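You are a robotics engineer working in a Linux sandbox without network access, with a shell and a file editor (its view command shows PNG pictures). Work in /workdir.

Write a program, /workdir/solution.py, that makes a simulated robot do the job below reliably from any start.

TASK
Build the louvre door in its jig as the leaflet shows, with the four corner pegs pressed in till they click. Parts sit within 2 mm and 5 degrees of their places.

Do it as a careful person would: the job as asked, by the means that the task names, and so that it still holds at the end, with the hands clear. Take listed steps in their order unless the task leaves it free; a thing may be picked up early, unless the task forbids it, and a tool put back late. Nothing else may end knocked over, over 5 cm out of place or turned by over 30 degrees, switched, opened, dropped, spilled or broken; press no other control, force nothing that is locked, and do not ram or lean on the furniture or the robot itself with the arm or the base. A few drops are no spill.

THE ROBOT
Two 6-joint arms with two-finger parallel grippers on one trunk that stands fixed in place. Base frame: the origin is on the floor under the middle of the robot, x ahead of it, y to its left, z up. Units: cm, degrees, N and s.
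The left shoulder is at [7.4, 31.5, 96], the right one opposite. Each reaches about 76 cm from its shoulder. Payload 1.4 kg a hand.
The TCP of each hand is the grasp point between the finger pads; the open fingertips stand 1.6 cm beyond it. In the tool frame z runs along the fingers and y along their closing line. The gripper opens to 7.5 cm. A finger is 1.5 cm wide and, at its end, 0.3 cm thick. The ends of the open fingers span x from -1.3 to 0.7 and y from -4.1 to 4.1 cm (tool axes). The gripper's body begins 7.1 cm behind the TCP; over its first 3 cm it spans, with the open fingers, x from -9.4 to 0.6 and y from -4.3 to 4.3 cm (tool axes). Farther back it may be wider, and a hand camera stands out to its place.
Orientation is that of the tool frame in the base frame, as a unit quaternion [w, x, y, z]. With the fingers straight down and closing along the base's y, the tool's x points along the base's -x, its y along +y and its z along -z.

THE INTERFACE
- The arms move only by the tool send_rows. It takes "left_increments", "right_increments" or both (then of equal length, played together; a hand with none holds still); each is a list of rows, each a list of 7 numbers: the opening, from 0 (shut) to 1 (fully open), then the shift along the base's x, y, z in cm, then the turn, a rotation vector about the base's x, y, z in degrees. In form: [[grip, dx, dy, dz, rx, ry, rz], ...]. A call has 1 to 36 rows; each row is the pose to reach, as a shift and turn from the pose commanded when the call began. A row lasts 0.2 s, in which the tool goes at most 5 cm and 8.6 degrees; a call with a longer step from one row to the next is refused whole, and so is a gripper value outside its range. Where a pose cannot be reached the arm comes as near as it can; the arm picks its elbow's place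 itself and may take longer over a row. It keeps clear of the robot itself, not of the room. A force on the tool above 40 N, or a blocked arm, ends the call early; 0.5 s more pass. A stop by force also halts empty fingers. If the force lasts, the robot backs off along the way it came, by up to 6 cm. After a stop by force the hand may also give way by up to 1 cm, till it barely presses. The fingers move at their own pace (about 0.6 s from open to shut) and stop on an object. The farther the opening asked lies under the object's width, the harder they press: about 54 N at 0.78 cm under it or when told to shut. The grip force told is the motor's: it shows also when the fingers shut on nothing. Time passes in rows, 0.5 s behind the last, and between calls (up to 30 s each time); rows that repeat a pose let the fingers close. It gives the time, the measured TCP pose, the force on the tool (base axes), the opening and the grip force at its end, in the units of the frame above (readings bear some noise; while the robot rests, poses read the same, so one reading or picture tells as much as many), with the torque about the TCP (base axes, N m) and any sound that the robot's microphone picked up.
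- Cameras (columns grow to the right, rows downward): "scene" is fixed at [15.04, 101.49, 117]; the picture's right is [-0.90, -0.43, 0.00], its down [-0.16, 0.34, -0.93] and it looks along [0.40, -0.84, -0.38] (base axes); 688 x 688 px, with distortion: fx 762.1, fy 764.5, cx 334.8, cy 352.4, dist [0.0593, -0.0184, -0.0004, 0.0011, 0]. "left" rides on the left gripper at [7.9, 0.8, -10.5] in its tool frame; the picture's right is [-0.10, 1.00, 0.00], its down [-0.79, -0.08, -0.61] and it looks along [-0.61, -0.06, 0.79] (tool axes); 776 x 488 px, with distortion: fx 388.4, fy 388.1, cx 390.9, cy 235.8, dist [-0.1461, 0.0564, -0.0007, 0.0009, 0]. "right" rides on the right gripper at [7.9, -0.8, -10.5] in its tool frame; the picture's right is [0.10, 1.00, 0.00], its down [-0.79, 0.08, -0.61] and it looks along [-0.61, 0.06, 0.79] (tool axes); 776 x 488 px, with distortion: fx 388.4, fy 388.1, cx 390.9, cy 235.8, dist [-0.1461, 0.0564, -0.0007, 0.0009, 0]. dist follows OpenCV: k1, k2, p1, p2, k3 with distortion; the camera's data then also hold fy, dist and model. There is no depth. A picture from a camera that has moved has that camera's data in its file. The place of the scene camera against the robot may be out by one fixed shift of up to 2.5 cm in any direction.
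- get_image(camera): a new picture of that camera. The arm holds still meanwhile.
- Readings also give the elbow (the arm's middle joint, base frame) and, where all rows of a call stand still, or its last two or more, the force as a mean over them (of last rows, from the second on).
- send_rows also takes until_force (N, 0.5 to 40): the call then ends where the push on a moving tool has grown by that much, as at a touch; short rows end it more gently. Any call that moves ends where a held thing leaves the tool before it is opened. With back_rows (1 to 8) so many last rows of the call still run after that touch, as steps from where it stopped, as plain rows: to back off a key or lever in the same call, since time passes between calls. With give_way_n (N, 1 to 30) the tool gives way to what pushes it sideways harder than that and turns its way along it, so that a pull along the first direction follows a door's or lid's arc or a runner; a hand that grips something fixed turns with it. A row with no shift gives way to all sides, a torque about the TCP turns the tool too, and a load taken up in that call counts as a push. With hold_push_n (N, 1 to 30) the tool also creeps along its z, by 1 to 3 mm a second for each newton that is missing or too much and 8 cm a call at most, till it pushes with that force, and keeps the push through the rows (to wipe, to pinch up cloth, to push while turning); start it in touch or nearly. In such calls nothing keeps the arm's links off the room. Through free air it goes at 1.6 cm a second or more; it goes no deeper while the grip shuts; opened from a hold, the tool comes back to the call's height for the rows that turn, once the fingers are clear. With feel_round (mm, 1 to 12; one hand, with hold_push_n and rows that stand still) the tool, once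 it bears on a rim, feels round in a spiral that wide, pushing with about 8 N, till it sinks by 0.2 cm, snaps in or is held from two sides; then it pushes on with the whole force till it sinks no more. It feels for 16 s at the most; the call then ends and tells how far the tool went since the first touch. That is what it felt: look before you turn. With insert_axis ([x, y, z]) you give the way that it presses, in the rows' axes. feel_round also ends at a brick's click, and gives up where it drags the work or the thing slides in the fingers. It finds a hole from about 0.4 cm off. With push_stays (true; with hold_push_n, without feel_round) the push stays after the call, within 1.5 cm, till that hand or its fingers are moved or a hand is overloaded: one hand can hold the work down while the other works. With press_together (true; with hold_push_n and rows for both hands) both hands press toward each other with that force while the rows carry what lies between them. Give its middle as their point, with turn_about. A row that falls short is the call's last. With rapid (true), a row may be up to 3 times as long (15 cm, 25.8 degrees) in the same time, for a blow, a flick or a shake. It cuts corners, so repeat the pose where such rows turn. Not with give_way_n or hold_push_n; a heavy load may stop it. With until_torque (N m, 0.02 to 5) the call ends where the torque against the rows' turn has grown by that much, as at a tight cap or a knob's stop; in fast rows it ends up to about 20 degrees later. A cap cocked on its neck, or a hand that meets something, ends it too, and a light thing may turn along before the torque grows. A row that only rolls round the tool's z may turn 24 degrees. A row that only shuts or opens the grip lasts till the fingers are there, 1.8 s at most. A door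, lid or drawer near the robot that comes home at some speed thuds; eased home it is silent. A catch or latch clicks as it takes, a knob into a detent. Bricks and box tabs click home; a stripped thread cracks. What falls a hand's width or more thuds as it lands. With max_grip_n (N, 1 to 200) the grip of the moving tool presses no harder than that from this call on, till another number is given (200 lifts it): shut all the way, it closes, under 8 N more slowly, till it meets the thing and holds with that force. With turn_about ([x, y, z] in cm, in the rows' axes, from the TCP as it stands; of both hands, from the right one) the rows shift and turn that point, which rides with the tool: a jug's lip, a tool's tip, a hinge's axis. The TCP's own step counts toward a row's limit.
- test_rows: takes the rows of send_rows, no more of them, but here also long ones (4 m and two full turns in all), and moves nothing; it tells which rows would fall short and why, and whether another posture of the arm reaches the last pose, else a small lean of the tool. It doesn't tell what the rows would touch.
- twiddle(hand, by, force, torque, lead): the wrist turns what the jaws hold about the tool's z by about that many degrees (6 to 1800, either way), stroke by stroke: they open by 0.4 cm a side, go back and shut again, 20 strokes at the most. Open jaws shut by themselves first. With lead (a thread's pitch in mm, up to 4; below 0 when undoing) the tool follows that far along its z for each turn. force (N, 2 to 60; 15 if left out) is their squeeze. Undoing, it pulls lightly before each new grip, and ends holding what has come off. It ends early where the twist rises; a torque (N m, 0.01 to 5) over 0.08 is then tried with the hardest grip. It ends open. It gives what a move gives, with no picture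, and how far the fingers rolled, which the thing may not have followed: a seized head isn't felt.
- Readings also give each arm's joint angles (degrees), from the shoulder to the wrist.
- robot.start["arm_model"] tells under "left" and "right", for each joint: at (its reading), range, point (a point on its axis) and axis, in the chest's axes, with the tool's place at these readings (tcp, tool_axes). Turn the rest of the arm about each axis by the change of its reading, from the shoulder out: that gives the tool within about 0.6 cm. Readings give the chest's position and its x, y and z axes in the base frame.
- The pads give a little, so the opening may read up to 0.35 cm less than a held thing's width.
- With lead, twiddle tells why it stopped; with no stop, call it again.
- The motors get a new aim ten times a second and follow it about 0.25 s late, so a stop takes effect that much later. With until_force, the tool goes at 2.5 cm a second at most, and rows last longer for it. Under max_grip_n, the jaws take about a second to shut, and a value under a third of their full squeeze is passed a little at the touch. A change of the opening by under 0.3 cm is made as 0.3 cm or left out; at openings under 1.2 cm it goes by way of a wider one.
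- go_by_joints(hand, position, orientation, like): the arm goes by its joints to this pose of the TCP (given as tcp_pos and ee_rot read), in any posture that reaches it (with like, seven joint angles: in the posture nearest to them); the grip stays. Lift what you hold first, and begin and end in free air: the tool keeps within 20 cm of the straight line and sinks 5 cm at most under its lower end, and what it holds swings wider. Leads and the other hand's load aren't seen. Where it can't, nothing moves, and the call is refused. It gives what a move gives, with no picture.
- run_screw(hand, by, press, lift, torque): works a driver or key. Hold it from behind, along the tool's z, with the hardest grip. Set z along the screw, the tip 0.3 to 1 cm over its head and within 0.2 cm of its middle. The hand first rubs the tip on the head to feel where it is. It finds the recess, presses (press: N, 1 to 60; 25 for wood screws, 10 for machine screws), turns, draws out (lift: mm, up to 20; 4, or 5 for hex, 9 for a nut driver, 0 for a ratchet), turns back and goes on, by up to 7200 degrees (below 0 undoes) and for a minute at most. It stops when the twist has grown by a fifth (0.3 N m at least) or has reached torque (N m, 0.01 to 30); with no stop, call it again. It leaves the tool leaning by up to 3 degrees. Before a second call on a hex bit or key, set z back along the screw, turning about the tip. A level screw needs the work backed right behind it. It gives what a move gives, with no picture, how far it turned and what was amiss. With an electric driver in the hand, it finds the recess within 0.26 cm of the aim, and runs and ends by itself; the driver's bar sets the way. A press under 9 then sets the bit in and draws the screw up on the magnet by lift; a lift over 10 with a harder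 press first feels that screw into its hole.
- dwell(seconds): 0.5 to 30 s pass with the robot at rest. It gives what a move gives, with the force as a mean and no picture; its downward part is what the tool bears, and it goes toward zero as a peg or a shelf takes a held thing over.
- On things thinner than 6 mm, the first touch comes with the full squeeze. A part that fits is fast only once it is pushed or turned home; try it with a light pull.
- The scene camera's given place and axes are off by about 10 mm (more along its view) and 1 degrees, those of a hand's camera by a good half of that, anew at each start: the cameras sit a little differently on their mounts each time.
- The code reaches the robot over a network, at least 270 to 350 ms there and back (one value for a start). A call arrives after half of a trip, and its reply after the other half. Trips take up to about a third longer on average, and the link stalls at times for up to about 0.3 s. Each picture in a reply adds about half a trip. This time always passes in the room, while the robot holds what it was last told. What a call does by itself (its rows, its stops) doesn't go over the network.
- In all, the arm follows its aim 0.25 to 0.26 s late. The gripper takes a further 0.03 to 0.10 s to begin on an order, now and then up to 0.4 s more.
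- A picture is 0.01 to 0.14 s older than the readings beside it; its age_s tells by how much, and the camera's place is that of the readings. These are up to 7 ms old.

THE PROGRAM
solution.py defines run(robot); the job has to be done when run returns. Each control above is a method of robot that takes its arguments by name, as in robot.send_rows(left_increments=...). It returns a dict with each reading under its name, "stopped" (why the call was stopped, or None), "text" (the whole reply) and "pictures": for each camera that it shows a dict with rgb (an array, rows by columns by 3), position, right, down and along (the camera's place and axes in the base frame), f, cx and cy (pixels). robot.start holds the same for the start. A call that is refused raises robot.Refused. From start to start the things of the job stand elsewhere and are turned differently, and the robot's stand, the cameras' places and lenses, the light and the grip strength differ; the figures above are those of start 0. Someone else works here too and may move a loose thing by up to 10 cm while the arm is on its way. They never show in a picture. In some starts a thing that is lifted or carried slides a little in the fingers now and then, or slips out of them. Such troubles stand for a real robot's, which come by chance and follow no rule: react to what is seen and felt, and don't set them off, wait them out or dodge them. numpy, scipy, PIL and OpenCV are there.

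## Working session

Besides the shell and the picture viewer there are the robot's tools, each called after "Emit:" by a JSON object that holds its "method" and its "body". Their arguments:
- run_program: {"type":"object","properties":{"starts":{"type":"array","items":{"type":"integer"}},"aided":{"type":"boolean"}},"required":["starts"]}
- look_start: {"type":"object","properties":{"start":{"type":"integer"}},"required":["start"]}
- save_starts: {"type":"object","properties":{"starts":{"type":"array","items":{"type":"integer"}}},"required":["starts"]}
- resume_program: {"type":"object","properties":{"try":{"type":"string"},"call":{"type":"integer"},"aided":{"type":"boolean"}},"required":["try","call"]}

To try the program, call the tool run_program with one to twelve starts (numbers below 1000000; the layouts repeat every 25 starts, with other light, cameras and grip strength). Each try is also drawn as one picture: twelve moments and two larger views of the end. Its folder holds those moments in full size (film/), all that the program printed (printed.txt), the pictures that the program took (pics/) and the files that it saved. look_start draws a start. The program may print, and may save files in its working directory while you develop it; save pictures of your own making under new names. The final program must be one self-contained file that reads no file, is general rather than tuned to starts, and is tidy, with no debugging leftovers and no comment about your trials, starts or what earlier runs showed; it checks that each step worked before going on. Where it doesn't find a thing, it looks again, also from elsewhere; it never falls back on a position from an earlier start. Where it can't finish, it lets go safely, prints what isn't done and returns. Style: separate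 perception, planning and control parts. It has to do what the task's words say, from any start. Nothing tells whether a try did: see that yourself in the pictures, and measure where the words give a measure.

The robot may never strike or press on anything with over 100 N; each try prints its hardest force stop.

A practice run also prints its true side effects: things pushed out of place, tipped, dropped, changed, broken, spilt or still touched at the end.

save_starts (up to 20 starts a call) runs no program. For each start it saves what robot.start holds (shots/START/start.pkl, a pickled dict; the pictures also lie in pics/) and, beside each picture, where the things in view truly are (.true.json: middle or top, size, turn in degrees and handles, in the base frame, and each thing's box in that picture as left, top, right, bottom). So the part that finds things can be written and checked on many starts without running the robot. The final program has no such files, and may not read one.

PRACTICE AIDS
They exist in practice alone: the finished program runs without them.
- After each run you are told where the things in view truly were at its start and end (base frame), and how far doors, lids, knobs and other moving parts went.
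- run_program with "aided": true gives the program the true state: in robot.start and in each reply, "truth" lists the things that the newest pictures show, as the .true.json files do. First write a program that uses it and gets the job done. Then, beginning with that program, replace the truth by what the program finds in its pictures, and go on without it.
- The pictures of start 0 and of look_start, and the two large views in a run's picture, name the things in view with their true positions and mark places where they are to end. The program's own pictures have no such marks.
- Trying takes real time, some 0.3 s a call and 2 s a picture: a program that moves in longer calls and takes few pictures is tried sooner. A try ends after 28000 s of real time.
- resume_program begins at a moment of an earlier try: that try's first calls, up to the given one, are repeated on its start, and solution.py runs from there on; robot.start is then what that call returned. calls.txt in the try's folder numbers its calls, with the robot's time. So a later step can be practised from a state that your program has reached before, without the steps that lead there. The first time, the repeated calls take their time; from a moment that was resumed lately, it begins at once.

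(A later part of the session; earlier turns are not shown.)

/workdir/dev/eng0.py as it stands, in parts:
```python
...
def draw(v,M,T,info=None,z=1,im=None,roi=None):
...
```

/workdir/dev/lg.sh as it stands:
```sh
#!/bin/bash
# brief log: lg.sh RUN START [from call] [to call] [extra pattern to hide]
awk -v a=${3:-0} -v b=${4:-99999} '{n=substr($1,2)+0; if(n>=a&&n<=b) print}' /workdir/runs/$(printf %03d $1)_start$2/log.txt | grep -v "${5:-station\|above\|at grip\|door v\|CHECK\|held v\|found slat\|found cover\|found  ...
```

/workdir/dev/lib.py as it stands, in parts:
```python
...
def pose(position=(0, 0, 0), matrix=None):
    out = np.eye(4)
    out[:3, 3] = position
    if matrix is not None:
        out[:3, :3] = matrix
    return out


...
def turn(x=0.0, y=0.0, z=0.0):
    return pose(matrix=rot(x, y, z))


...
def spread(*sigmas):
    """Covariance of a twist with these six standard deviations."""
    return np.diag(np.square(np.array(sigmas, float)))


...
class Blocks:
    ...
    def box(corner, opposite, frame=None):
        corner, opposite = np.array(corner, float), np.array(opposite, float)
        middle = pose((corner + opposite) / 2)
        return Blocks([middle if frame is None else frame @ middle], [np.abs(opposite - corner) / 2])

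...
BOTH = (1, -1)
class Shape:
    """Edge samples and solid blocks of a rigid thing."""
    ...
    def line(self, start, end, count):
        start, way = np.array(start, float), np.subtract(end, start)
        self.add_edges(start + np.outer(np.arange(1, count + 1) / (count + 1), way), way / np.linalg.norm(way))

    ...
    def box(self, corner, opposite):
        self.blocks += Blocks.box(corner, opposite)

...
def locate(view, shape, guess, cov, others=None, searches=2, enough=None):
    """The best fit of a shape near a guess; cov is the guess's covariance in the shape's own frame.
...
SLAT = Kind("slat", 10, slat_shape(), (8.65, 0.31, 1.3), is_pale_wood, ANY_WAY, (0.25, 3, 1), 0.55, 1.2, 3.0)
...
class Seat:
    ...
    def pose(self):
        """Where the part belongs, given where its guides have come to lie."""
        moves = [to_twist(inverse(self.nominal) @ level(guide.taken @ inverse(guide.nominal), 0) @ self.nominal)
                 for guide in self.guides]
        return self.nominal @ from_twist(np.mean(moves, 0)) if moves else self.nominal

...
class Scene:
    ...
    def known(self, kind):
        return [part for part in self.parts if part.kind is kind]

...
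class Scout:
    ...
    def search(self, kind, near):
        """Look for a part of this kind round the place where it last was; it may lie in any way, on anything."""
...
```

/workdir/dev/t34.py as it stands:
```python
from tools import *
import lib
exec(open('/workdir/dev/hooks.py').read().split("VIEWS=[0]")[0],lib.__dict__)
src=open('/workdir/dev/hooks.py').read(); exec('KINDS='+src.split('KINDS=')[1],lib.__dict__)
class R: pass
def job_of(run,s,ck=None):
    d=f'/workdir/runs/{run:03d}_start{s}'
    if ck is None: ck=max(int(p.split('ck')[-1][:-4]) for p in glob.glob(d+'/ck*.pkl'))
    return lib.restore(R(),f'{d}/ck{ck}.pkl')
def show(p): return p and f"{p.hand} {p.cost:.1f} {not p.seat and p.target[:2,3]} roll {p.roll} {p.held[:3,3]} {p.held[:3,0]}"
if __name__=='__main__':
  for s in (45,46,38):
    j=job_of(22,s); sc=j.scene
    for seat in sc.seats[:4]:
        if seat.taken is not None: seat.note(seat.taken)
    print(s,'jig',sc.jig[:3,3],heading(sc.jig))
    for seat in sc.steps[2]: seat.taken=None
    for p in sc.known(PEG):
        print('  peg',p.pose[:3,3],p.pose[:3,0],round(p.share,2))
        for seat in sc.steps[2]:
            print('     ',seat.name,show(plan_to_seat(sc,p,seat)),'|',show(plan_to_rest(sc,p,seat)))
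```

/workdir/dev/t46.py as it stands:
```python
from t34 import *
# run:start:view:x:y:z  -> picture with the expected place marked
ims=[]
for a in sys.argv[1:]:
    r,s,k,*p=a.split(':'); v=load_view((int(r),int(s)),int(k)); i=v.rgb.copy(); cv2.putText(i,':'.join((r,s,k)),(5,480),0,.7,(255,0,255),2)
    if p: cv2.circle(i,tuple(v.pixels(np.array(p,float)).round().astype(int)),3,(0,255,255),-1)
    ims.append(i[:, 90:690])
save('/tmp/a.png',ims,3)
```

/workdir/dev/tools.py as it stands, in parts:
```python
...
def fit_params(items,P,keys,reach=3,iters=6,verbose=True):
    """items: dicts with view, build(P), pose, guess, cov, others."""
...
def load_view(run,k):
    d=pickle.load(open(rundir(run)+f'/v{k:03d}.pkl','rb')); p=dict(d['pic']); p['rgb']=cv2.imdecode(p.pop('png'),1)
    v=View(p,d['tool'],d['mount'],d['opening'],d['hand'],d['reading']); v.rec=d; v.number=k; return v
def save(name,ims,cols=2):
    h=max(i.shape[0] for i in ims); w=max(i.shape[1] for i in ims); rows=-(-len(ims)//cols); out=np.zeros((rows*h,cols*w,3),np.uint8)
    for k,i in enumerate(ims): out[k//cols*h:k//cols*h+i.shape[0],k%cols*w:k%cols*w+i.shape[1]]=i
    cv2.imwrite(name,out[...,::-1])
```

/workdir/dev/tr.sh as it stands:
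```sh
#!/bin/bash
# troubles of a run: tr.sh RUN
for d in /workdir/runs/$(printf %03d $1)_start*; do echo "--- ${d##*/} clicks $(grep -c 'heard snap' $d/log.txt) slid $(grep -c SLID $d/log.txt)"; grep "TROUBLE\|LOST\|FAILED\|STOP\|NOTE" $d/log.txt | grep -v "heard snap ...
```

```bash
cd /workdir; dev/tr.sh 57; for s in 226 250 232 243 242; do grep -h "slat 10\|cover strip" runs/057_start$s/log.txt | grep "DEPTH\|RESULT" | sed 's/np.float64//g; s/array//g; s/  */ /g' | cut -c1-120; done
```

```text
--- 057_start226 clicks 4 slid 0
--- 057_start232 clicks 4 slid 2
[69] NOTE 69 left hand out of reach, approached as far as the arm can row 3 (row 3: the arm would meet the rob
[75] STOP 75 stopped in row 12 (left hand): the arm was blocked (arm near the robot's body); the commanded pos
[76] TROUBLE the arm was stopped on its way
[179] STOP 179 stopped in row 4 (left hand): the held thing left the tool; the commanded pose is now the measu
[179] LOST a rail was lost [39.44 12.82 82.76]
[556] TROUBLE the near right peg does not go in
[919] STOP 919 stopped in row 4 (left hand): the held thing left the tool; the commanded pose is now the measu
[919] LOST a cover strip was lost [47. 52.4 80.98]
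--- 057_start242 clicks 4 slid 1
--- 057_start243 clicks 4 slid 4
[774] TROUBLE the jig had to be found anew
[830] TROUBLE the jig had to be found anew
[889] LOST a cover strip was lost [51.52 43.07 76.7 ]
--- 057_start250 clicks 4 slid 1
[71] NOTE 71 left hand out of reach, approached as far as the arm can row 2 (row 2: the arm would meet the rob
[110] STOP 110 stopped in row 7 (left hand): the held thing left the tool; the commanded pose is now the measu
[690] LOST a peg was lost [36.9 10.28 77.31]
[1024] TROUBLE the slat 9 does not go in
[511] DEPTH slat 10 0.61 0.61
[517] RESULT slat 10 v122 (68, 0.84, ([ 0. , 0.03, -0. , 0.02, 0.02, 0.01]), (-0.01))
[789] DEPTH left cover strip 0.15 0.36
[795] RESULT left cover strip v183 (86, 0.9, ([ 0.01, 0.01, 0.08, -0.09, -0.02, -0.12]), (0.08))
[831] DEPTH right cover strip 0.16 0.43
[838] RESULT right cover strip v193 (86, 0.9, ([-0.03, -0.01, 0.06, -0.07, -0.05, -0.15]), (0.07))
[760] DEPTH slat 10 0.5 0.39
[766] RESULT slat 10 v160 (76, 0.86, ([ 0.01, 0.02, -0.02, -0. , -0.01, 0.01]), (-0.02))
[1079] DEPTH left cover strip 0.0 0.12
[1085] RESULT left cover strip v232 (89, 0.93, ([ 0.03, 0.04, 0.08, -0.08, -0.09, 0. ]), (0.1))
[1105] DEPTH right cover strip -0.01 0.05
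[1111] RESULT right cover strip v238 (87, 0.91, ([ 0.01, 0.05, 0.09, -0.08, 0.08, -0.22]), (0.11))
[643] DEPTH slat 10 0.36 0.34
[649] RESULT slat 10 v146 (56, 0.84, ([-0.01, -0.01, -0.02, 0.23, 0.04, 0.01]), (0.0))
[949] DEPTH left cover strip 0.02 0.28
[955] RESULT left cover strip v216 (91, 0.95, ([ 0.07, 0.01, 0.03, -0.09, -0.06, 0.03]), (0.05))
[974] DEPTH right cover strip 0.14 0.22
[980] RESULT right cover strip v222 (89, 0.93, ([ 0.06, 0.01, 0.08, -0.41, 0.17, -0.18]), (0.12))
[527] DEPTH slat 10 0.39 0.33
[533] RESULT slat 10 v124 (77, 0.83, ([ 0. , 0.01, -0.02, 0.2 , -0.1 , 0.09]), (-0.0))
[855] DEPTH left cover strip 0.69 0.89
[869] DEPTH left cover strip 0.97 1.19
[881] DEPTH left cover strip 0.44 0.59
[887] RESULT left cover strip v201 (85, 0.89, ([ 0.01, 0.03, 0.05, -0.26, 0.1 , 0.04]), (0.08))
[963] DEPTH right cover strip 1.01 1.04
[976] DEPTH right cover strip 0.96 1.07
[988] DEPTH right cover strip 0.1 0.18
[995] RESULT right cover strip v240 (84, 0.88, ([ 0.01, 0.02, 0.05, -0.04, 0.04, 0.09]), (0.06))
[554] DEPTH slat 10 0.48 0.43
[560] RESULT slat 10 v126 (56, 0.95, ([-0.01, 0.01, 0. , -0.14, -0.05, 0.07]), (0.01))
[844] DEPTH left cover strip 0.11 0.24
[850] RESULT left cover strip v191 (88, 0.92, ([ 0.02, 0.02, 0.07, 0.01, -0.06, 0.04]), (0.08))
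[870] DEPTH right cover strip 0.13 0.22
[876] RESULT right cover strip v197 (88, 0.92, ([ 0.04, 0.01, 0.06, -0.13, 0.09, -0.13]), (0.08))
```

```bash
cd /workdir; dev/lg.sh 57 243 815 999 "in seat\|CHECK" | cut -c1-140; dev/lg.sh 57 232 58 82 "xxx" | cut -c1-200; grep -h "NOTE" runs/057_start232/log.txt runs/057_start250/log.txt | grep -v snap
```

```text
[815] station [ 0.05 0.07 0.92 -0.22 1.03 -0.22]
[816] station [-0.06 0.07 0.24 -0.09 0.19 -0.49]
[817] strained v181 n=700 s=0.81 [ 0.06 0.13 -0.13 0.01 0.09 0.05]
[817] DEPTH slat 9 0.31 0.4
[823] door v183 n=1095 s=0.83 [-0.09 0.07 -0.06 0.16 0.18 -0.09]
[823] RESULT slat 9 v183 (82, 0.93, ([-0. , -0.03, 0.02, -0.55, 0.03, -0.08]), (0.07))
[825] door v184 n=936 s=0.72 [ 0.14 0.01 0.02 0.03 0.11 -0.08]
[825] review slat 10 v184 (84, 0.82, (0.06))
[825] review slat 1 v184 (60, 0.94, (0.1))
[825] review slat 2 v184 (45, 0.74, (0.04))
[825] review slat 3 v184 (52, 0.72, (0.01))
[825] review slat 4 v184 (90, 0.8, (0.67))
[825] review slat 5 v184 (72, 0.71, (-0.0))
[825] review slat 6 v184 (108, 0.78, (0.19))
[825] review slat 7 v184 (88, 0.71, (0.09))
[825] review slat 8 v184 (80, 0.79, (0.04))
[825] review slat 9 v184 (77, 0.75, (0.06))
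[828] door v185 n=430 s=0.46 [-0.73 -0.38 0.35 -0.27 -0.4 -0.6 ]
[830] find jig [(994, 0.74, [42.8, -0.7]), (78, 0.13, [58.2, 18.1]), (990, 0.74, [42.8, -0.7]), (993, 0.74, [42.8, -0.7])]
[830] TROUBLE the jig had to be found anew
[832] door v187 n=836 s=0.83 [-0.08 0.56 0.09 -0.48 0.02 -0.44]
[832] RESULT slat 4 v187 (58, 0.87, ([ 0.01, 0.01, -0.03, -0.38, -0.14, -0.07]), (0.04))
[834] door v188 n=886 s=0.71 [-0.2 -0.23 0.04 0.1 0.07 0.28]
[834] review slat 10 v188 (60, 0.79, (0.01))
[834] review slat 1 v188 (60, 0.95, (0.09))
[834] review slat 2 v188 (59, 0.91, (-0.0))
[834] review slat 3 v188 (78, 0.82, (0.69))
[834] review slat 4 v188 (73, 0.72, (0.25))
[834] review slat 5 v188 (78, 0.68, (-0.06))
[834] review slat 6 v188 (84, 0.67, (0.14))
[834] review slat 7 v188 (70, 0.69, (0.0))
[834] review slat 8 v188 (87, 0.71, (0.23))
[834] review slat 9 v188 (98, 0.79, (0.16))
[836] door v189 n=803 s=0.83 [-0.07 -0. -0.04 -0.21 -0.05 -0.06]
[836] RESULT slat 3 v189 (67, 0.85, ([ 0.02, 0.01, -0.04, -0.22, -0.09, -0.11]), (0.03))
[836] == left cover strip left cost 0.6 to seat [51.06 37.3 76.6 ] roll 0 held [-4.2 0. 1.84] [ 1. -0. -0.09]
[839] either 25 0.46 35 0.53 gain 9 [ 6.97 0.22 -0.13 0.02 -0.2 -0.26]
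[839] part v190 35 0.53 [ 6.97 0.22 -0.13 0.02 -0.2 -0.26]
[842] at grip [0.15 0.03 0.02 0.15 0.33 0.25]
[848] either 17 0.31 20 0.71 gain 21 [-0.02 0.05 0.45 0.06 2.07 -0.32]
[848] held v192 n=20 s=0.71 [-0.02 0.05 0.45 0.06 2.07 -0.32] SLID
[848] door v192 n=702 s=0.79 [-0.2 0.16 -0.1 0.23 0.32 0.03]
[849] above [ -0.11 0.03 1.77 -17.85 -0. -0.02]
[850] station [ -0.1 -0.08 0.7 -18.06 -0.11 -0.14]
[851] station [ 0.13 0.53 0.76 -18.56 -0.24 -0.02]
[852] station [ 0.04 0.26 0.68 -9.79 -0.06 -0.37]
[853] station [ 0.05 0.07 0.7 -0.39 -0.13 -0.26]
[854] station [ 0.04 0. 0.64 -0.5 -0.13 -0.38]
[855] strained v193 n=668 s=0.83 [-0.08 -0.03 -0.24 0.02 -0.23 -0.22]
[855] DEPTH left cover strip 0.69 0.89
[860] either 16 0.30 23 0.85 gain 27 [-0.03 -0.05 0.18 0.07 -0.9 0.23]
[860] held v195 n=23 s=0.85 [-0.03 -0.05 0.18 0.07 -0.9 0.23] SLID
[860] door v195 n=712 s=0.80 [-0.08 0.08 -0.1 0.17 0.27 -0.05]
[863] above [ 0.36 0.18 1.83 -17.96 -0.1 0.19]
[864] station [ 0.43 0.14 0.93 -18.07 -0.1 0.31]
[865] station [ 0.4 0.52 0.97 -19.15 0.22 -0.15]
[866] station [ 0.29 0.37 0.96 -10.11 -0.18 0.13]
[867] station [ 0.3 0.07 0.96 -0.59 -0.38 -0.03]
[868] station [ 0.28 0.06 0.89 -0.58 -0.5 -0.03]
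[869] strained v196 n=641 s=0.81 [-0.04 0.07 -0.27 -0.01 -0.21 -0.31]
[869] DEPTH left cover strip 0.97 1.19
[874] either 19 0.36 23 0.82 gain 21 [ 1.13 -0. -0.04 0.06 -1.05 0.07]
[874] held v198 n=23 s=0.82 [ 1.13 -0. -0.04 0.06 -1.05 0.07] SLID
[874] door v198 n=641 s=0.75 [-0.01 -0.05 -0.04 0.14 0.28 0.07]
[875] above [ -0.35 0.12 1.91 -17.86 0.18 0.05]
[876] station [ -0.36 -0. 0.97 -18.06 -0.16 -0.18]
[877] station [ -0.12 0.72 0.93 -18.57 -0.4 0.04]
[878] station [-0.07 0.3 0.68 -9.76 -0.58 -0.29]
[879] station [-0.09 0.11 0.41 -0.71 -0.35 -0.36]
[880] station [-0.06 0.08 0.33 -0.59 -0.46 -0.36]
[881] strained v199 n=643 s=0.83 [-0.03 -0.02 -0.23 0.14 -0.3 -0.18]
[881] DEPTH left cover strip 0.44 0.59
[887] door v201 n=831 s=0.71 [-0.18 -0.02 0.06 0.37 0.12 -0.01]
[887] RESULT left cover strip v201 (85, 0.89, ([ 0.01, 0.03, 0.05, -0.26, 0.1 , 0.04]), (0.08))
[887] == right cover strip left cost 1.7 to seat [51.52 43.07 76.7 ] roll 0 held [-4.06 -0. 2.66] [ 0.97 -0. -0.26]
[889] either 14 0.14 16 0.25 gain 25 [ 4.67 1.39 0.14 0.27 -0.79 2.4 ]
[889] part v202 16 0.25 [ 4.67 1.39 0.14 0.27 -0.79 2.4 ]
[889] LOST a cover strip was lost [51.52 43.07 76.7 ]
[900] close cover strip [43.13 31.08 77.12] 0.74 95 -> [42.72 30.65 76.15] [-1. 0.07 -0.03] 0.51 20 [206, 207]
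[904] close cover strip [44.37 12.6 81.18] 0.84 66 -> [46.38 12.51 80.61] [-1. 0.04 0.02] 0.32 -35 [208, 209]
[908] close cover strip [38.53 23.27 74.06] 0.7 42 -> [39.73 24.42 74.86] [-1. 0.05 -0.01] -0.01 -128 [210, 211]
[912] close cover strip [43.34 32.68 77.45] 0.45 4 -> [42.99 31.87 77.11] [ 1. -0.07 0.01] 0.47 9 [212, 213]
[926] close cover strip [42.66 32.97 77.96] 0.59 58 -> [43.36 32.49 77.45] [-0.99 0.02 0.17] 0.45 1 [219, 220]
[930] close cover strip [43.17 9.38 80.02] 0.91 48 -> [43.17 9.38 80.02] [-1. 0.06 0.01] 0.0 0 [221, 222]
[934] close cover strip [42.82 30.73 76.82] 0.55 40 -> [42.94 30.68 76.77] [-1. 0.06 0. ] 0.53 27 [223, 224]
[942] found cover strip [43.05 31.58 77.78] yaw 177 tilt 7 share 0.71
[942] == right cover strip left cost 1.7 to seat [43.05 31.58 77.78] roll 0 held [-4.06 0. 2.66] [ 0.97 -0. -0.26]
[944] either 77 0.92 77 0.92 gain 0 [ 0.07 -0.03 0.06 -0.32 0.05 -0.05]
[944] part v229 77 0.92 [ 0.06 -0.03 0.06 -0.34 0.05 -0.04]
[948] at grip [-0.06 0.11 -0.05 -0.15 -0.22 -0.26]
[954] either 60 0.82 60 0.82 gain 0 [-0.06 0.06 0.01 -0.07 0.17 -0.71]
[954] held v231 n=60 s=0.82 [-0.06 0.05 0.02 -0.05 0.14 -0.7 ] 
[954] door v231 n=518 s=0.78 [ 0.08 -0.09 0.04 0. 0.07 0.07]
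[957] above [ -0.07 0.11 1.83 -17.5 0.14 0.06]
[958] station [ 0.04 0.02 0.98 -17.94 -0.23 0.01]
[959] station [ -0.05 0.41 0.82 -18.76 -0.38 0.03]
[960] station [ 0.01 0.47 0.97 -9.15 -0.51 -0.29]
[961] station [ 0.02 0.19 0.95 0.14 -0.4 -0.5 ]
[962] station [ 0.02 0.14 0.84 0.04 -0.42 -0.63]
[963] strained v232 n=570 s=0.80 [-0.12 -0.16 -0.01 0.04 -0.12 -0.16]
[963] DEPTH right cover strip 1.01 1.04
[968] either 60 0.82 60 0.82 gain 0 [ 0. -0.02 -0.04 0.01 -0.63 0.21]
[968] held v234 n=60 s=0.82 [-0. -0.02 -0.04 0.01 -0.58 0.21] 
[968] door v234 n=574 s=0.82 [ 0.01 -0.03 0.04 0. 0. 0.03]
[970] above [ 0.28 0.21 1.91 -17.82 -0.12 0.05]
[971] station [ 0.36 0.11 0.91 -17.93 -0.25 0.03]
[972] station [ 0.49 0.25 1.04 -19.51 -0.53 -0.38]
[973] station [ 0.4 0.26 0.93 -10.06 -0.22 -0.32]
[974] station [ 0.53 0.08 0.98 -0.9 -0.48 -0.27]
[975] station [ 0.44 -0.03 0.85 -0.65 -0.46 -0.36]
[976] strained v235 n=508 s=0.74 [-0.11 -0.17 -0.07 0.1 -0.06 -0.15]
[976] DEPTH right cover strip 0.96 1.07
[981] either 60 0.82 62 0.85 gain 3 [-0. -0.01 -0.04 0.06 -0.54 0.16]
[981] held v237 n=60 s=0.82 [-0.01 -0.01 -0.04 0.03 -0.49 0.17] 
[981] door v237 n=535 s=0.76 [ 0.01 -0.06 0.03 -0.06 -0.02 0.03]
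[982] above [ -0.31 0.17 1.8 -17.65 -0.11 0.15]
[983] station [ -0.16 0.17 0.69 -17.85 -0.22 0.01]
[984] station [ 0. 0.34 0.71 -19.1 -0.5 -0.26]
[985] station [ -0.16 0.07 0.79 -10.01 -0.34 -0.09]
[986] station [-0.17 -0.17 0.17 -0.93 -0.25 -0.35]
[987] station [-0.19 -0.21 0.03 -0.93 -0.25 -0.35]
[988] strained v238 n=548 s=0.79 [-0.16 -0.22 -0.02 0.31 -0.07 0.05]
[988] DEPTH right cover strip 0.1 0.18
[995] door v240 n=779 s=0.74 [ 0.04 -0.08 -0.09 -0.13 -0.24 0.04]
[995] RESULT right cover strip v240 (84, 0.88, ([ 0.01, 0.02, 0.05, -0.04, 0.04, 0.09]), (0.06))
[997] door v241 n=818 s=0.68 [-0.05 -0.02 0.04 0.11 0.02 -0.17]
[997] review left cover strip v241 (55, 0.75, (-0.02))
[997] review right cover strip v241 (54, 0.75, (-0.01))
[60] haul 0.0 [0. 0. 0.] [0. 0. 0.] [-0.6, -0.5, 2.0]
[61] haul 0.1 [-1.62 0.16 -0.15] [-1.08 0.11 -0.1 ] [4.4, 0.3, -1.3]
[62] haul 0.5 [-2.9 0.3 -0.27] [-0.85 0.09 -0.08] [4.3, -0.9, 0.7]
[63] haul 0.8 [-4.21 0.49 -0.4 ] [-0.88 0.13 -0.09] [5.5, -1.6, 0.0]
[64] haul 1.3 [-5.23 0.68 -0.53] [-0.68 0.13 -0.09] [8.2, -1.5, -0.3]
[65] haul 1.9 [-6.21 0.91 -0.69] [-0.66 0.15 -0.11] [10.3, -0.9, 0.1]
[66] haul 2.7 [-6.69 1.04 -0.81] [-0.32 0.09 -0.08] [8.7, -1.3, -0.2]
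[67] haul 3.7 [-6.98 1.05 -0.96] [-0.19 0.01 -0.1 ] [7.6, -1.5, 0.4]
[68] haul 4.7 [-7.34 0.97 -1.1 ] [-0.24 -0.05 -0.1 ] [8.7, -1.1, -0.1]
[69] NOTE 69 left hand out of reach, approached as far as the arm can row 3 (row 3: the arm would meet the robot's body; short by 0.5 cm and 0.0 degrees) [26.44, 23.3, 78
[74] find jig [(247, 0.8, [42.0, 16.0]), (52, 0.29, [48.7, -10.2]), (84, 0.48, [35.1, 36.5]), (244, 0.79, [42.0, 16.0])]
[74] jig [41.97 16. ] 5.0 miss 1.9
[75] STOP 75 stopped in row 12 (left hand): the arm was blocked (arm near the robot's body); the commanded pose is now the measured one
[76] TROUBLE the arm was stopped on its way
[76] jig [41.97 16. ] 5.0 miss 1.9
[78] door v27 n=69 s=0.86 [ 0.16 0.04 0.08 -0.04 0.23 0.07]
[81] haul 0.0 [0. 0. 0.] [0. 0. 0.] [0.7, -0.7, 1.7]
[82] haul 0.2 [-1.45 0.5 -0.15] [-0.96 0.33 -0.1 ] [6.0, -1.3, -0.7]
[69]    NOTE 69 left hand out of reach, approached as far as the arm can row 3 (row 3: the arm would meet the robot's body; short by 0.5 cm and 0.0 degrees) [26.44, 23.3, 78.33] [-0.019, 0.718, -0.695, 0.016] [7.0, 4.1, 0.0, 152.1, 21.1, 90.6, 98.9]
[71]    NOTE 71 left hand out of reach, approached as far as the arm can row 2 (row 2: the arm would meet the robot's body; short by 0.5 cm and 1.0 degrees) [23.74, 22.06, 78.16] [0.009, 0.666, 0.746, -0.012] [32.9, 8.8, 0.0, 146.7, 23.7, 88.5, -50.6]
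```

```bash
cd /workdir; grep -n "== slat\|part v\|found cover" runs/057_start243/log.txt | tail -32 | sed 's/  */ /g' | cut -c1-120; cd dev; python t46.py 57:243:178 57:243:190 57:243:192 57:243:202 57:243:203 57:243:229
```

```text
153:[238] part v73 38 1.0 [-0.35 -0.13 0.27 -0.06 1.63 -0.85]
162:[257] part v77 51 0.85 [-0.17 -0.14 0.08 -0.03 -0.46 0.32]
194:[301] part v84 37 0.93 [ 0.1 -0.15 0.16 -0.06 3.14 -1.1 ]
203:[320] part v88 39 0.65 [-0.05 -0.1 0.13 0. 0.31 0.14]
259:[393] part v97 31 0.78 [ 0.34 -0.17 -0.12 -0.05 -0.18 -0.08]
268:[411] part v101 48 0.87 [0.17 0.11 0.09 0.07 0.4 0.15]
300:[449] part v108 25 0.62 [ 0.26 -0.11 0.02 -0.06 -1.27 0.97]
309:[469] part v112 37 0.62 [-0.08 0.12 0.13 0.04 0.28 -0.18]
339:[506] == slat 10 left cost 0.3 to seat [36.05 26.68 76.46] roll 0 held [-3.04 0. 1.9 ] [ 1. -0. 0.09]
341:[509] part v119 133 0.87 [ 0.01 0.02 0.1 0.46 0.4 -0.04]
359:[533] == slat 1 left cost 0.4 to seat [39.13 26.37 76.45] roll 0 held [-3. 0. 1.5] [ 1. -0. 0.09]
361:[535] part v125 132 0.86 [ 0.01 -0.01 0.06 0.49 0.47 0.17]
379:[560] == slat 2 left cost 0.4 to seat [42.12 26.01 76.5 ] roll 0 held [-3. 0. 1.5] [ 1. -0. 0.09]
381:[562] part v131 122 0.8 [0.17 0.09 0.04 0.29 0.61 0.13]
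399:[586] == slat 3 left cost 0.4 to seat [45.21 25.75 76.45] roll 0 held [-3. 0. 1.5] [ 1. -0. 0.09]
401:[588] part v137 109 0.72 [0.11 0.13 0.1 1.19 0.54 0.19]
419:[611] == slat 4 left cost 0.4 to seat [48.39 25.5 76.46] roll 0 held [-3. 0. 1.5] [ 1. -0. 0.09]
421:[613] part v143 125 0.82 [0.05 0.06 0.14 0.05 0.04 0.13]
439:[638] == slat 5 left cost 0.4 to seat [51.51 25.15 76.45] roll 0 held [-3. 0. 1.5] [ 1. -0. 0.09]
441:[640] part v149 130 0.85 [0.15 0.11 0.12 0.49 0.29 0.09]
459:[664] == slat 6 left cost 0.4 to seat [54.59 24.97 76.41] roll 0 held [-3. 0. 1.5] [ 1. -0. 0.09]
461:[666] part v155 125 0.82 [0.04 0.07 0.14 0.53 0.27 0.09]
479:[692] == slat 7 left cost 2.9 to seat [57.64 24.68 76.54] roll 10 held [-3. -0.12 1.49] [ 1. -0. 0.09]
481:[694] part v161 109 0.76 [ 0.05 0.08 -0.05 0.02 0.21 0.11]
500:[724] == slat 8 left cost 3.5 to seat [60.73 24.36 76.49] roll -10 held [-3. 0.12 1.69] [-1. -0. 0.]
502:[727] part v167 112 0.81 [ 0.13 -0.07 0.06 -0.16 -0.47 0.49]
521:[756] == slat 9 left cost 5.4 to seat [63.83 24.08 76.48] roll 20 held [-3. -0.24 1.46] [ 1. -0. 0.09]
523:[758] part v173 76 0.72 [ 0.09 -0.03 -0.01 0.06 -0.06 0.25]
621:[839] part v190 35 0.53 [ 6.97 0.22 -0.13 0.02 -0.2 -0.26]
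662:[889] part v202 16 0.25 [ 4.67 1.39 0.14 0.27 -0.79 2.4 ]
671:[942] found cover strip [43.05 31.58 77.78] yaw 177 tilt 7 share 0.71
674:[944] part v229 77 0.92 [ 0.06 -0.03 0.06 -0.34 0.05 -0.04]
```

View /tmp/a.png

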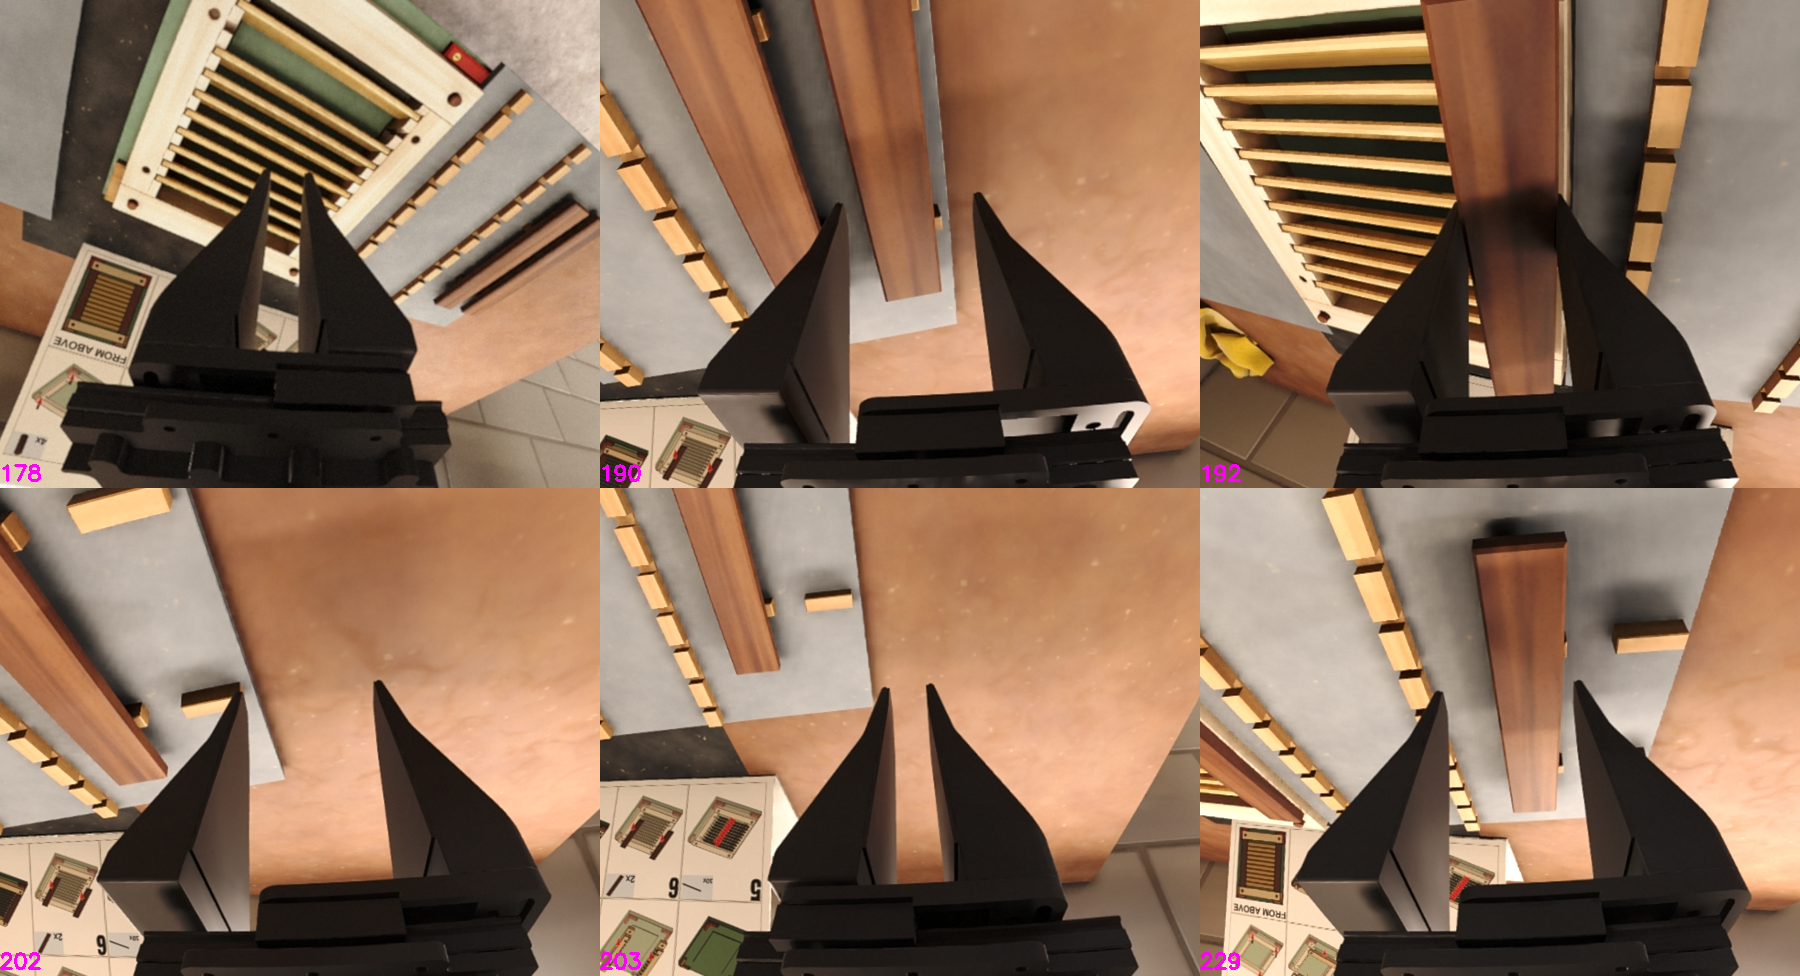

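```bash
cd /workdir; dev/lg.sh 57 243 724 815 "in seat\|CHECK\|station" | cut -c1-140; cd dev; python t46.py 57:243:167 57:243:172 57:243:173 57:243:174 57:243:175 57:243:176; sed -n 757,772p ../runs/057_start243/calls.txt | cut -c1-250
```

```text
[724] door v166 n=865 s=0.82 [-0.05 0.08 -0.05 0.13 0.37 -0.07]
[724] RESULT slat 7 v166 (86, 0.88, ([ 0.03, -0. , -0.01, -0. , 0.01, -0.06]), (0.02))
[724] == slat 8 left cost 3.5 to seat [60.73 24.36 76.49] roll -10 held [-3. 0.12 1.69] [-1. -0. 0.]
[727] either 112 0.81 113 0.81 gain 2 [ 0.13 -0.07 0.04 -0.11 -0.6 0.52]
[727] part v167 112 0.81 [ 0.13 -0.07 0.06 -0.16 -0.47 0.49]
[732] at grip [ 0.06 -0.1 -0.12 0.14 -0.08 -0.04]
[733] light width 0.59 [-0.06 0.19 0.4 -0.59 -0.11 0.04]
[741] either 34 0.52 42 0.63 gain 12 [-0.21 0.03 0.24 -0.28 0.58 0.05]
[741] held v169 n=34 s=0.52 [-0.14 0.02 -0.01 0.05 0.27 0.07] 
[741] door v169 n=630 s=0.83 [-0.03 0.01 -0.08 0.08 0.04 0.1 ]
[743] above [-0.01 0.3 4.5 0.2 7.36 -0.57]
[750] strained v170 n=623 s=0.80 [-0.01 0.07 -0.12 0.03 -0.01 0.1 ]
[750] DEPTH slat 8 0.14 0.18
[756] door v172 n=928 s=0.79 [-0.05 0.07 -0.03 0.1 0.34 -0.03]
[756] RESULT slat 8 v172 (89, 0.92, ([ 0.03, -0. , -0.03, -0.1 , -0.07, -0.06]), (0.02))
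[756] == slat 9 left cost 5.4 to seat [63.83 24.08 76.48] roll 20 held [-3. -0.24 1.46] [ 1. -0. 0.09]
[758] either 76 0.72 78 0.73 gain 3 [ 0.09 -0.06 -0.11 0.07 0.74 0.09]
[758] part v173 76 0.72 [ 0.09 -0.03 -0.01 0.06 -0.06 0.25]
[764] at grip [ 0.01 -0.12 -0.11 -0.22 0.07 -0.14]
[765] light width 0.73 [ 0.1 -0.32 0.26 0.11 0.24 -0.26]
[772] either 43 0.68 45 0.73 gain 4 [ 0.08 -0.02 0.04 0.45 5.43 0.04]
[772] held v175 n=43 s=0.68 [ 0.03 -0.02 -0.02 0.31 0.36 -0.05] 
[772] door v175 n=262 s=0.30 [-0. -0.07 0.13 0.54 -0.08 0.14]
[774] find jig [(954, 0.76, [39.6, -7.3]), (739, 0.58, [35.6, -7.3]), (953, 0.76, [39.6, -7.3]), (954, 0.76, [39.6, -7.3])]
[774] TROUBLE the jig had to be found anew
[774] jig [39.65 -7.31] 0.5 miss 5.7
[777] door v177 n=759 s=0.76 [-0. -0.1 -0.06 -0.14 0.17 -0.05]
[780] haul 0.0 [0. 0. 0.] [0. 0. 0.] [-0.3, 0.7, 1.1]
[781] haul 0.3 [ 0.79 1.13 -0.04] [ 0.53 0.75 -0.03] [-2.1, -4.6, 1.4]
[782] haul 0.2 [ 1.85 2.7 -0.12] [ 0.7 1.05 -0.05] [-3.5, -5.0, 3.8]
[783] haul 0.2 [ 2.8 4.33 -0.27] [ 0.64 1.09 -0.1 ] [-2.3, -5.3, 5.5]
[784] haul 0.1 [ 3.83 5.99 -0.44] [ 0.68 1.11 -0.11] [-6.9, -7.7, 4.2]
[785] haul 0.0 [ 4.81 7.63 -0.67] [ 0.65 1.09 -0.15] [-7.0, -9.9, 2.2]
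[786] haul -0.1 [ 5.78 9.32 -0.91] [ 0.65 1.13 -0.16] [-7.9, -10.9, 4.5]
[787] haul -0.2 [ 6.72 11.03 -1.22] [ 0.63 1.14 -0.21] [-9.5, -12.3, 8.3]
[788] haul -0.3 [ 7.63 12.75 -1.58] [ 0.61 1.14 -0.24] [-10.2, -14.7, 7.1]
[789] haul 4.1 [ 4.39 9.1 -2.14] [-2.16 -2.43 -0.37] [-6.5, -8.0, -3.6]
[790] haul 4.8 [ 3.75 10.22 -2.5 ] [-0.43 0.74 -0.24] [-5.7, -13.8, 3.6]
[791] haul 4.8 [ 3.27 11.78 -2.91] [-0.32 1.05 -0.27] [-5.2, -14.2, 4.0]
[792] haul 5.1 [ 2.68 12.96 -3.39] [-0.4 0.78 -0.32] [-1.4, -13.1, 6.1]
[793] haul 5.1 [ 2.04 14.2 -3.91] [-0.43 0.83 -0.35] [-3.6, -16.1, 8.2]
[794] haul 5.1 [ 1.36 15.48 -4.46] [-0.45 0.86 -0.37] [-5.0, -18.1, 5.7]
[795] haul 5.1 [ 0.59 16.87 -5.11] [-0.51 0.92 -0.43] [-4.0, -17.8, 3.9]
[796] haul 5.1 [-0.24 18.25 -5.82] [-0.56 0.93 -0.47] [1.1, -17.5, 8.4]
[797] haul 6.7 [-0.5 16.56 -6.49] [-0.17 -1.13 -0.45] [-0.8, -14.0, 7.1]
[802] find jig [(620, 0.51, [46.8, -0.8]), (919, 0.74, [42.8, -0.7]), (74, 0.11, [56.8, 18.6]), (918, 0.74, [42.8, -0.7])]
[807] either 40 0.63 46 0.73 gain 10 [ 0.08 -0.01 0.37 0.3 5.27 0.11]
[807] held v180 n=40 s=0.63 [-0.03 0. -0.01 0.33 0.18 -0.07] 
[807] door v180 n=705 s=0.81 [ 0.03 -0.16 -0.15 0.05 0.07 0.19]
[810] above [ 0.03 0.21 4.49 0.04 6.98 -0.5 ]
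757 1394.1 s send_rows
758 1394.4 s get_image
759 1396.2 s send_rows
760 1397.2 s send_rows
761 1398.2 s send_rows
762 1399.2 s send_rows
763 1400.2 s send_rows
764 1401.7 s send_rows
765 1403.3 s send_rows
766 1404.8 s send_rows
767 1406.3 s send_rows
768 1407.7 s send_rows
769 1411.8 s send_rows
770 1412.1 s get_image
771 1413.2 s send_rows
772 1413.6 s get_image
```

View /tmp/a.png

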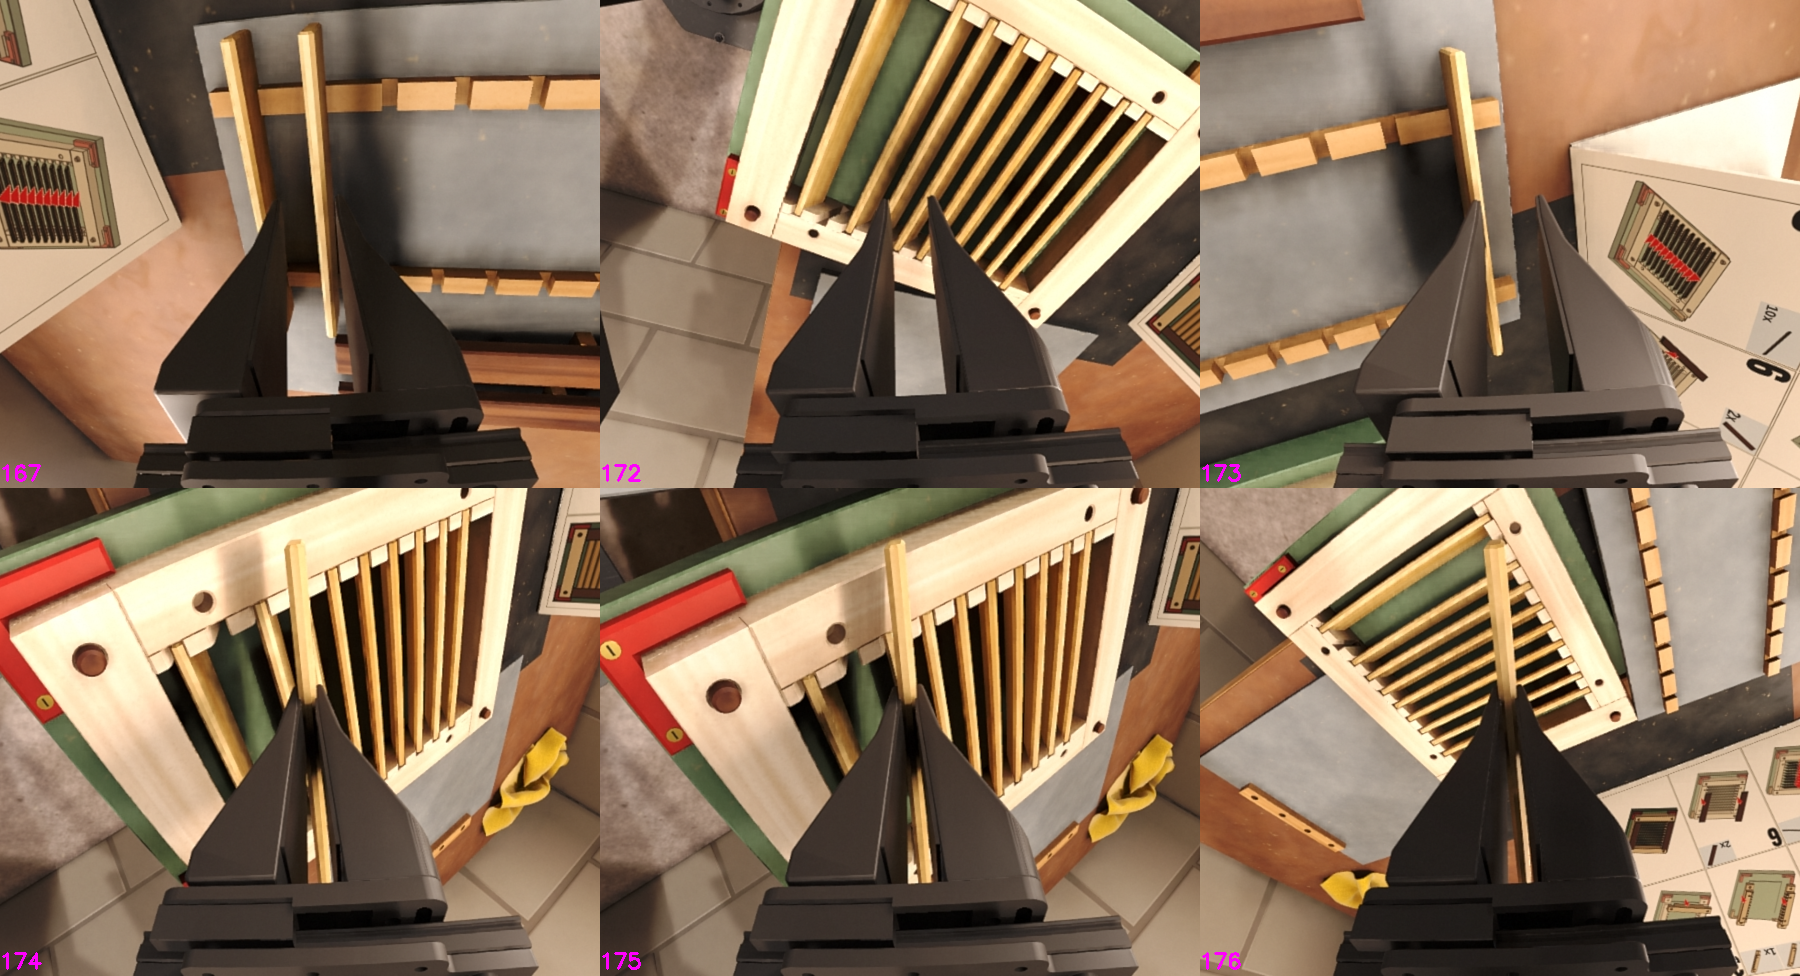

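```bash
cd /workdir; cat > dev/rl.py <<'E'
import re,glob,sys
for d in sorted(glob.glob('runs/04[3-9]_*')+glob.glob('runs/05*')+glob.glob('runs/06*')):
    try: L=open(d+'/log.txt').read().split('\n')
    except: continue
    for i,l in enumerate(L):
        m=re.search(r'== (slat \d+) (\w+) cost ([\d.]+) to (\w+) \[([^\]]*)\] roll (-?\d+)',l)
        if m and abs(int(m[6]))>=int(sys.argv[1]):
            w=[x for x in L[i:i+8] if 'light width' in x]
            nxt=[(j,x) for j,x in enumerate(L[i+1:],i+1) if ' == ' in x and 'cost' in x][:1]
            p=[x for x in L[nxt[0][0]:nxt[0][0]+4] if 'part v' in x] if nxt else []
            f=lambda s:re.sub(r' +',' ',s)
            print(d[5:],l.split()[0],m[1],'cost',m[3],f(m[5]),'roll',m[6],w and w[0].split()[3],'| next',nxt and f(nxt[0][1]).split('==')[1][:10],p and f(p[0]).split('[')[2][:40])
E
python dev/rl.py 20
```

```text
044_start158 [812] slat 8 cost 5.8 19.04 39.38 76.52 roll 20 0.65 | next  slat 8 le -0.16 -0.06 0.14 -0.13 -0.03 -0. ]
045_start168 [836] slat 9 cost 5.4 63.98 24.02 76.4  roll -20 0.74 | next  left cove  0.46 -0.21 0.15 -1.46 0.72 -0.26]
047_start183 [1795] slat 9 cost 7.5 18.94 39.56 76.5  roll 20 [] | next  slat 9 le -0.1 0.31 0.1 -0.09 -0.05 0.13]
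047_start183 [1949] slat 9 cost 9.9 18.67 40.11 76.73 roll -27 1.09 | next  slat 9 le -0.22 0.04 0.05 0.29 -0.15 0.22]
047_start199 [892] slat 9 cost 5.5 18.45 30.02 76.47 roll -20 0.73 | next  slat 9 le -0.27 -0.06 0.08 -0.28 0.22 0.21]
049_start224 [816] slat 9 cost 5.3 18.38 30.17 76.5  roll 20 0.73 | next  slat 9 le -0.01 0.07 0. 0.11 0.01 -0.16]
049_start233 [733] slat 8 cost 5.9 19.12 39.6 76.44 roll 20 0.69 | next  slat 9 le -0.07 0.09 -0.01 -0.69 -1.44 0.99]
050_start100 [1120] slat 9 cost 5.7 63.96 45.1 76.59 roll 20 0.73 | next  left cove -0.61 -0.28 -0.27 -0.05 0.04 -0.28]
051_start143 [726] slat 9 cost 5.4 64.01 23.82 76.5  roll 20 0.66 | next  left cove  0.6 -0.3 -0.1 -1.14 -0.12 -0.19]
051_start150 [1090] slat 9 cost 5.8 64.23 44.93 76.55 roll 20 0.64 | next  left cove  0.12 -0.88 0.22 0.03 0.45 -2.57]
051_start163 [729] slat 8 cost 5.4 63.89 32.1 76.55 roll -20 0.77 | next  slat 9 le -0.82 0.65 -0.17 0.02 0.82 -0.74]
051_start163 [758] slat 9 cost 7.2 67. 32.17 76.57 roll 27 0.92 | next  slat 9 le -0. 0.04 0. 0.25 0.03 -0.04]
051_start163 [780] slat 9 cost 7.7 65.82 31.29 76.73 roll -27 0.65 | next  slat 9 le -0.13 0.03 0.55 -0.39 -2.12 0.32]
051_start175 [961] slat 9 cost 6.0 64.28 44.8 76.56 roll 20 0.74 | next  left cove -2.53 -0.9 -0.04 0.09 0.04 -2.32]
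057_start243 [756] slat 9 cost 5.4 63.83 24.08 76.48 roll 20 0.73 | next  left cove  6.97 0.22 -0.13 0.02 -0.2 -0.26]
057_start250 [984] slat 9 cost 6.2 64.25 44.9 76.58 roll 20 0.73 | next  slat 9 le  0.03 0.08 0.01 0.33 -0.08 -0.1 ]
```

```bash
cd /workdir/dev; cat > t83.py <<'E'
from t34 import *
import re
log=open('/workdir/runs/057_start243/log.txt').read()
def build(P):
    s=Shape()
    for e in BOTH:
        s.box((e*P['a'],-6,P['z0']),(e*P['b'],6,P['z1']))
        for x in (P['a'],P['b']):
            for z in (P['z0'],P['z1']): s.line((e*x,-6,z),(e*x,6,z),24)
    return s
items=[]
for ck,k in ((611,143),(638,149),(664,155),(724,167)):
    sc=job_of(57,243,ck).scene; v=load_view((57,243),k)
    p=min(sc.known(SLAT),key=lambda p:p.pose[0,3]); f=locate(v,SLAT.shape,p.pose,spread(.4,.3,.3,1,1,1))
    T=f.pose if f.pose[2,2]>0 else f.pose@turn(x=180)
    items.append(dict(view=v,build=build,pose=T,guess=T,cov=spread(.1,.01,.01,.3,.05,.3)))
P=dict(a=5.5,b=6.5,z0=-1.6,z1=-.2)
for r in (10,6,3): fit_params(items,P,list(P),reach=r)
save('/tmp/a.png',[draw(d['view'],build(P),d['pose'],d['fit'],z=2,gamma=.7)[:700,400:1200] for d in items[2:]],2)
E
python t83.py
```

```text
{'a': 5.142, 'b': 6.278, 'z0': -0.785, 'z1': 0.252} share 0.51
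{'a': 5.087, 'b': 6.255, 'z0': -0.82, 'z1': 0.074} share 0.63
{'a': 5.066, 'b': 6.244, 'z0': -0.83, 'z1': 0.002} share 0.64
```

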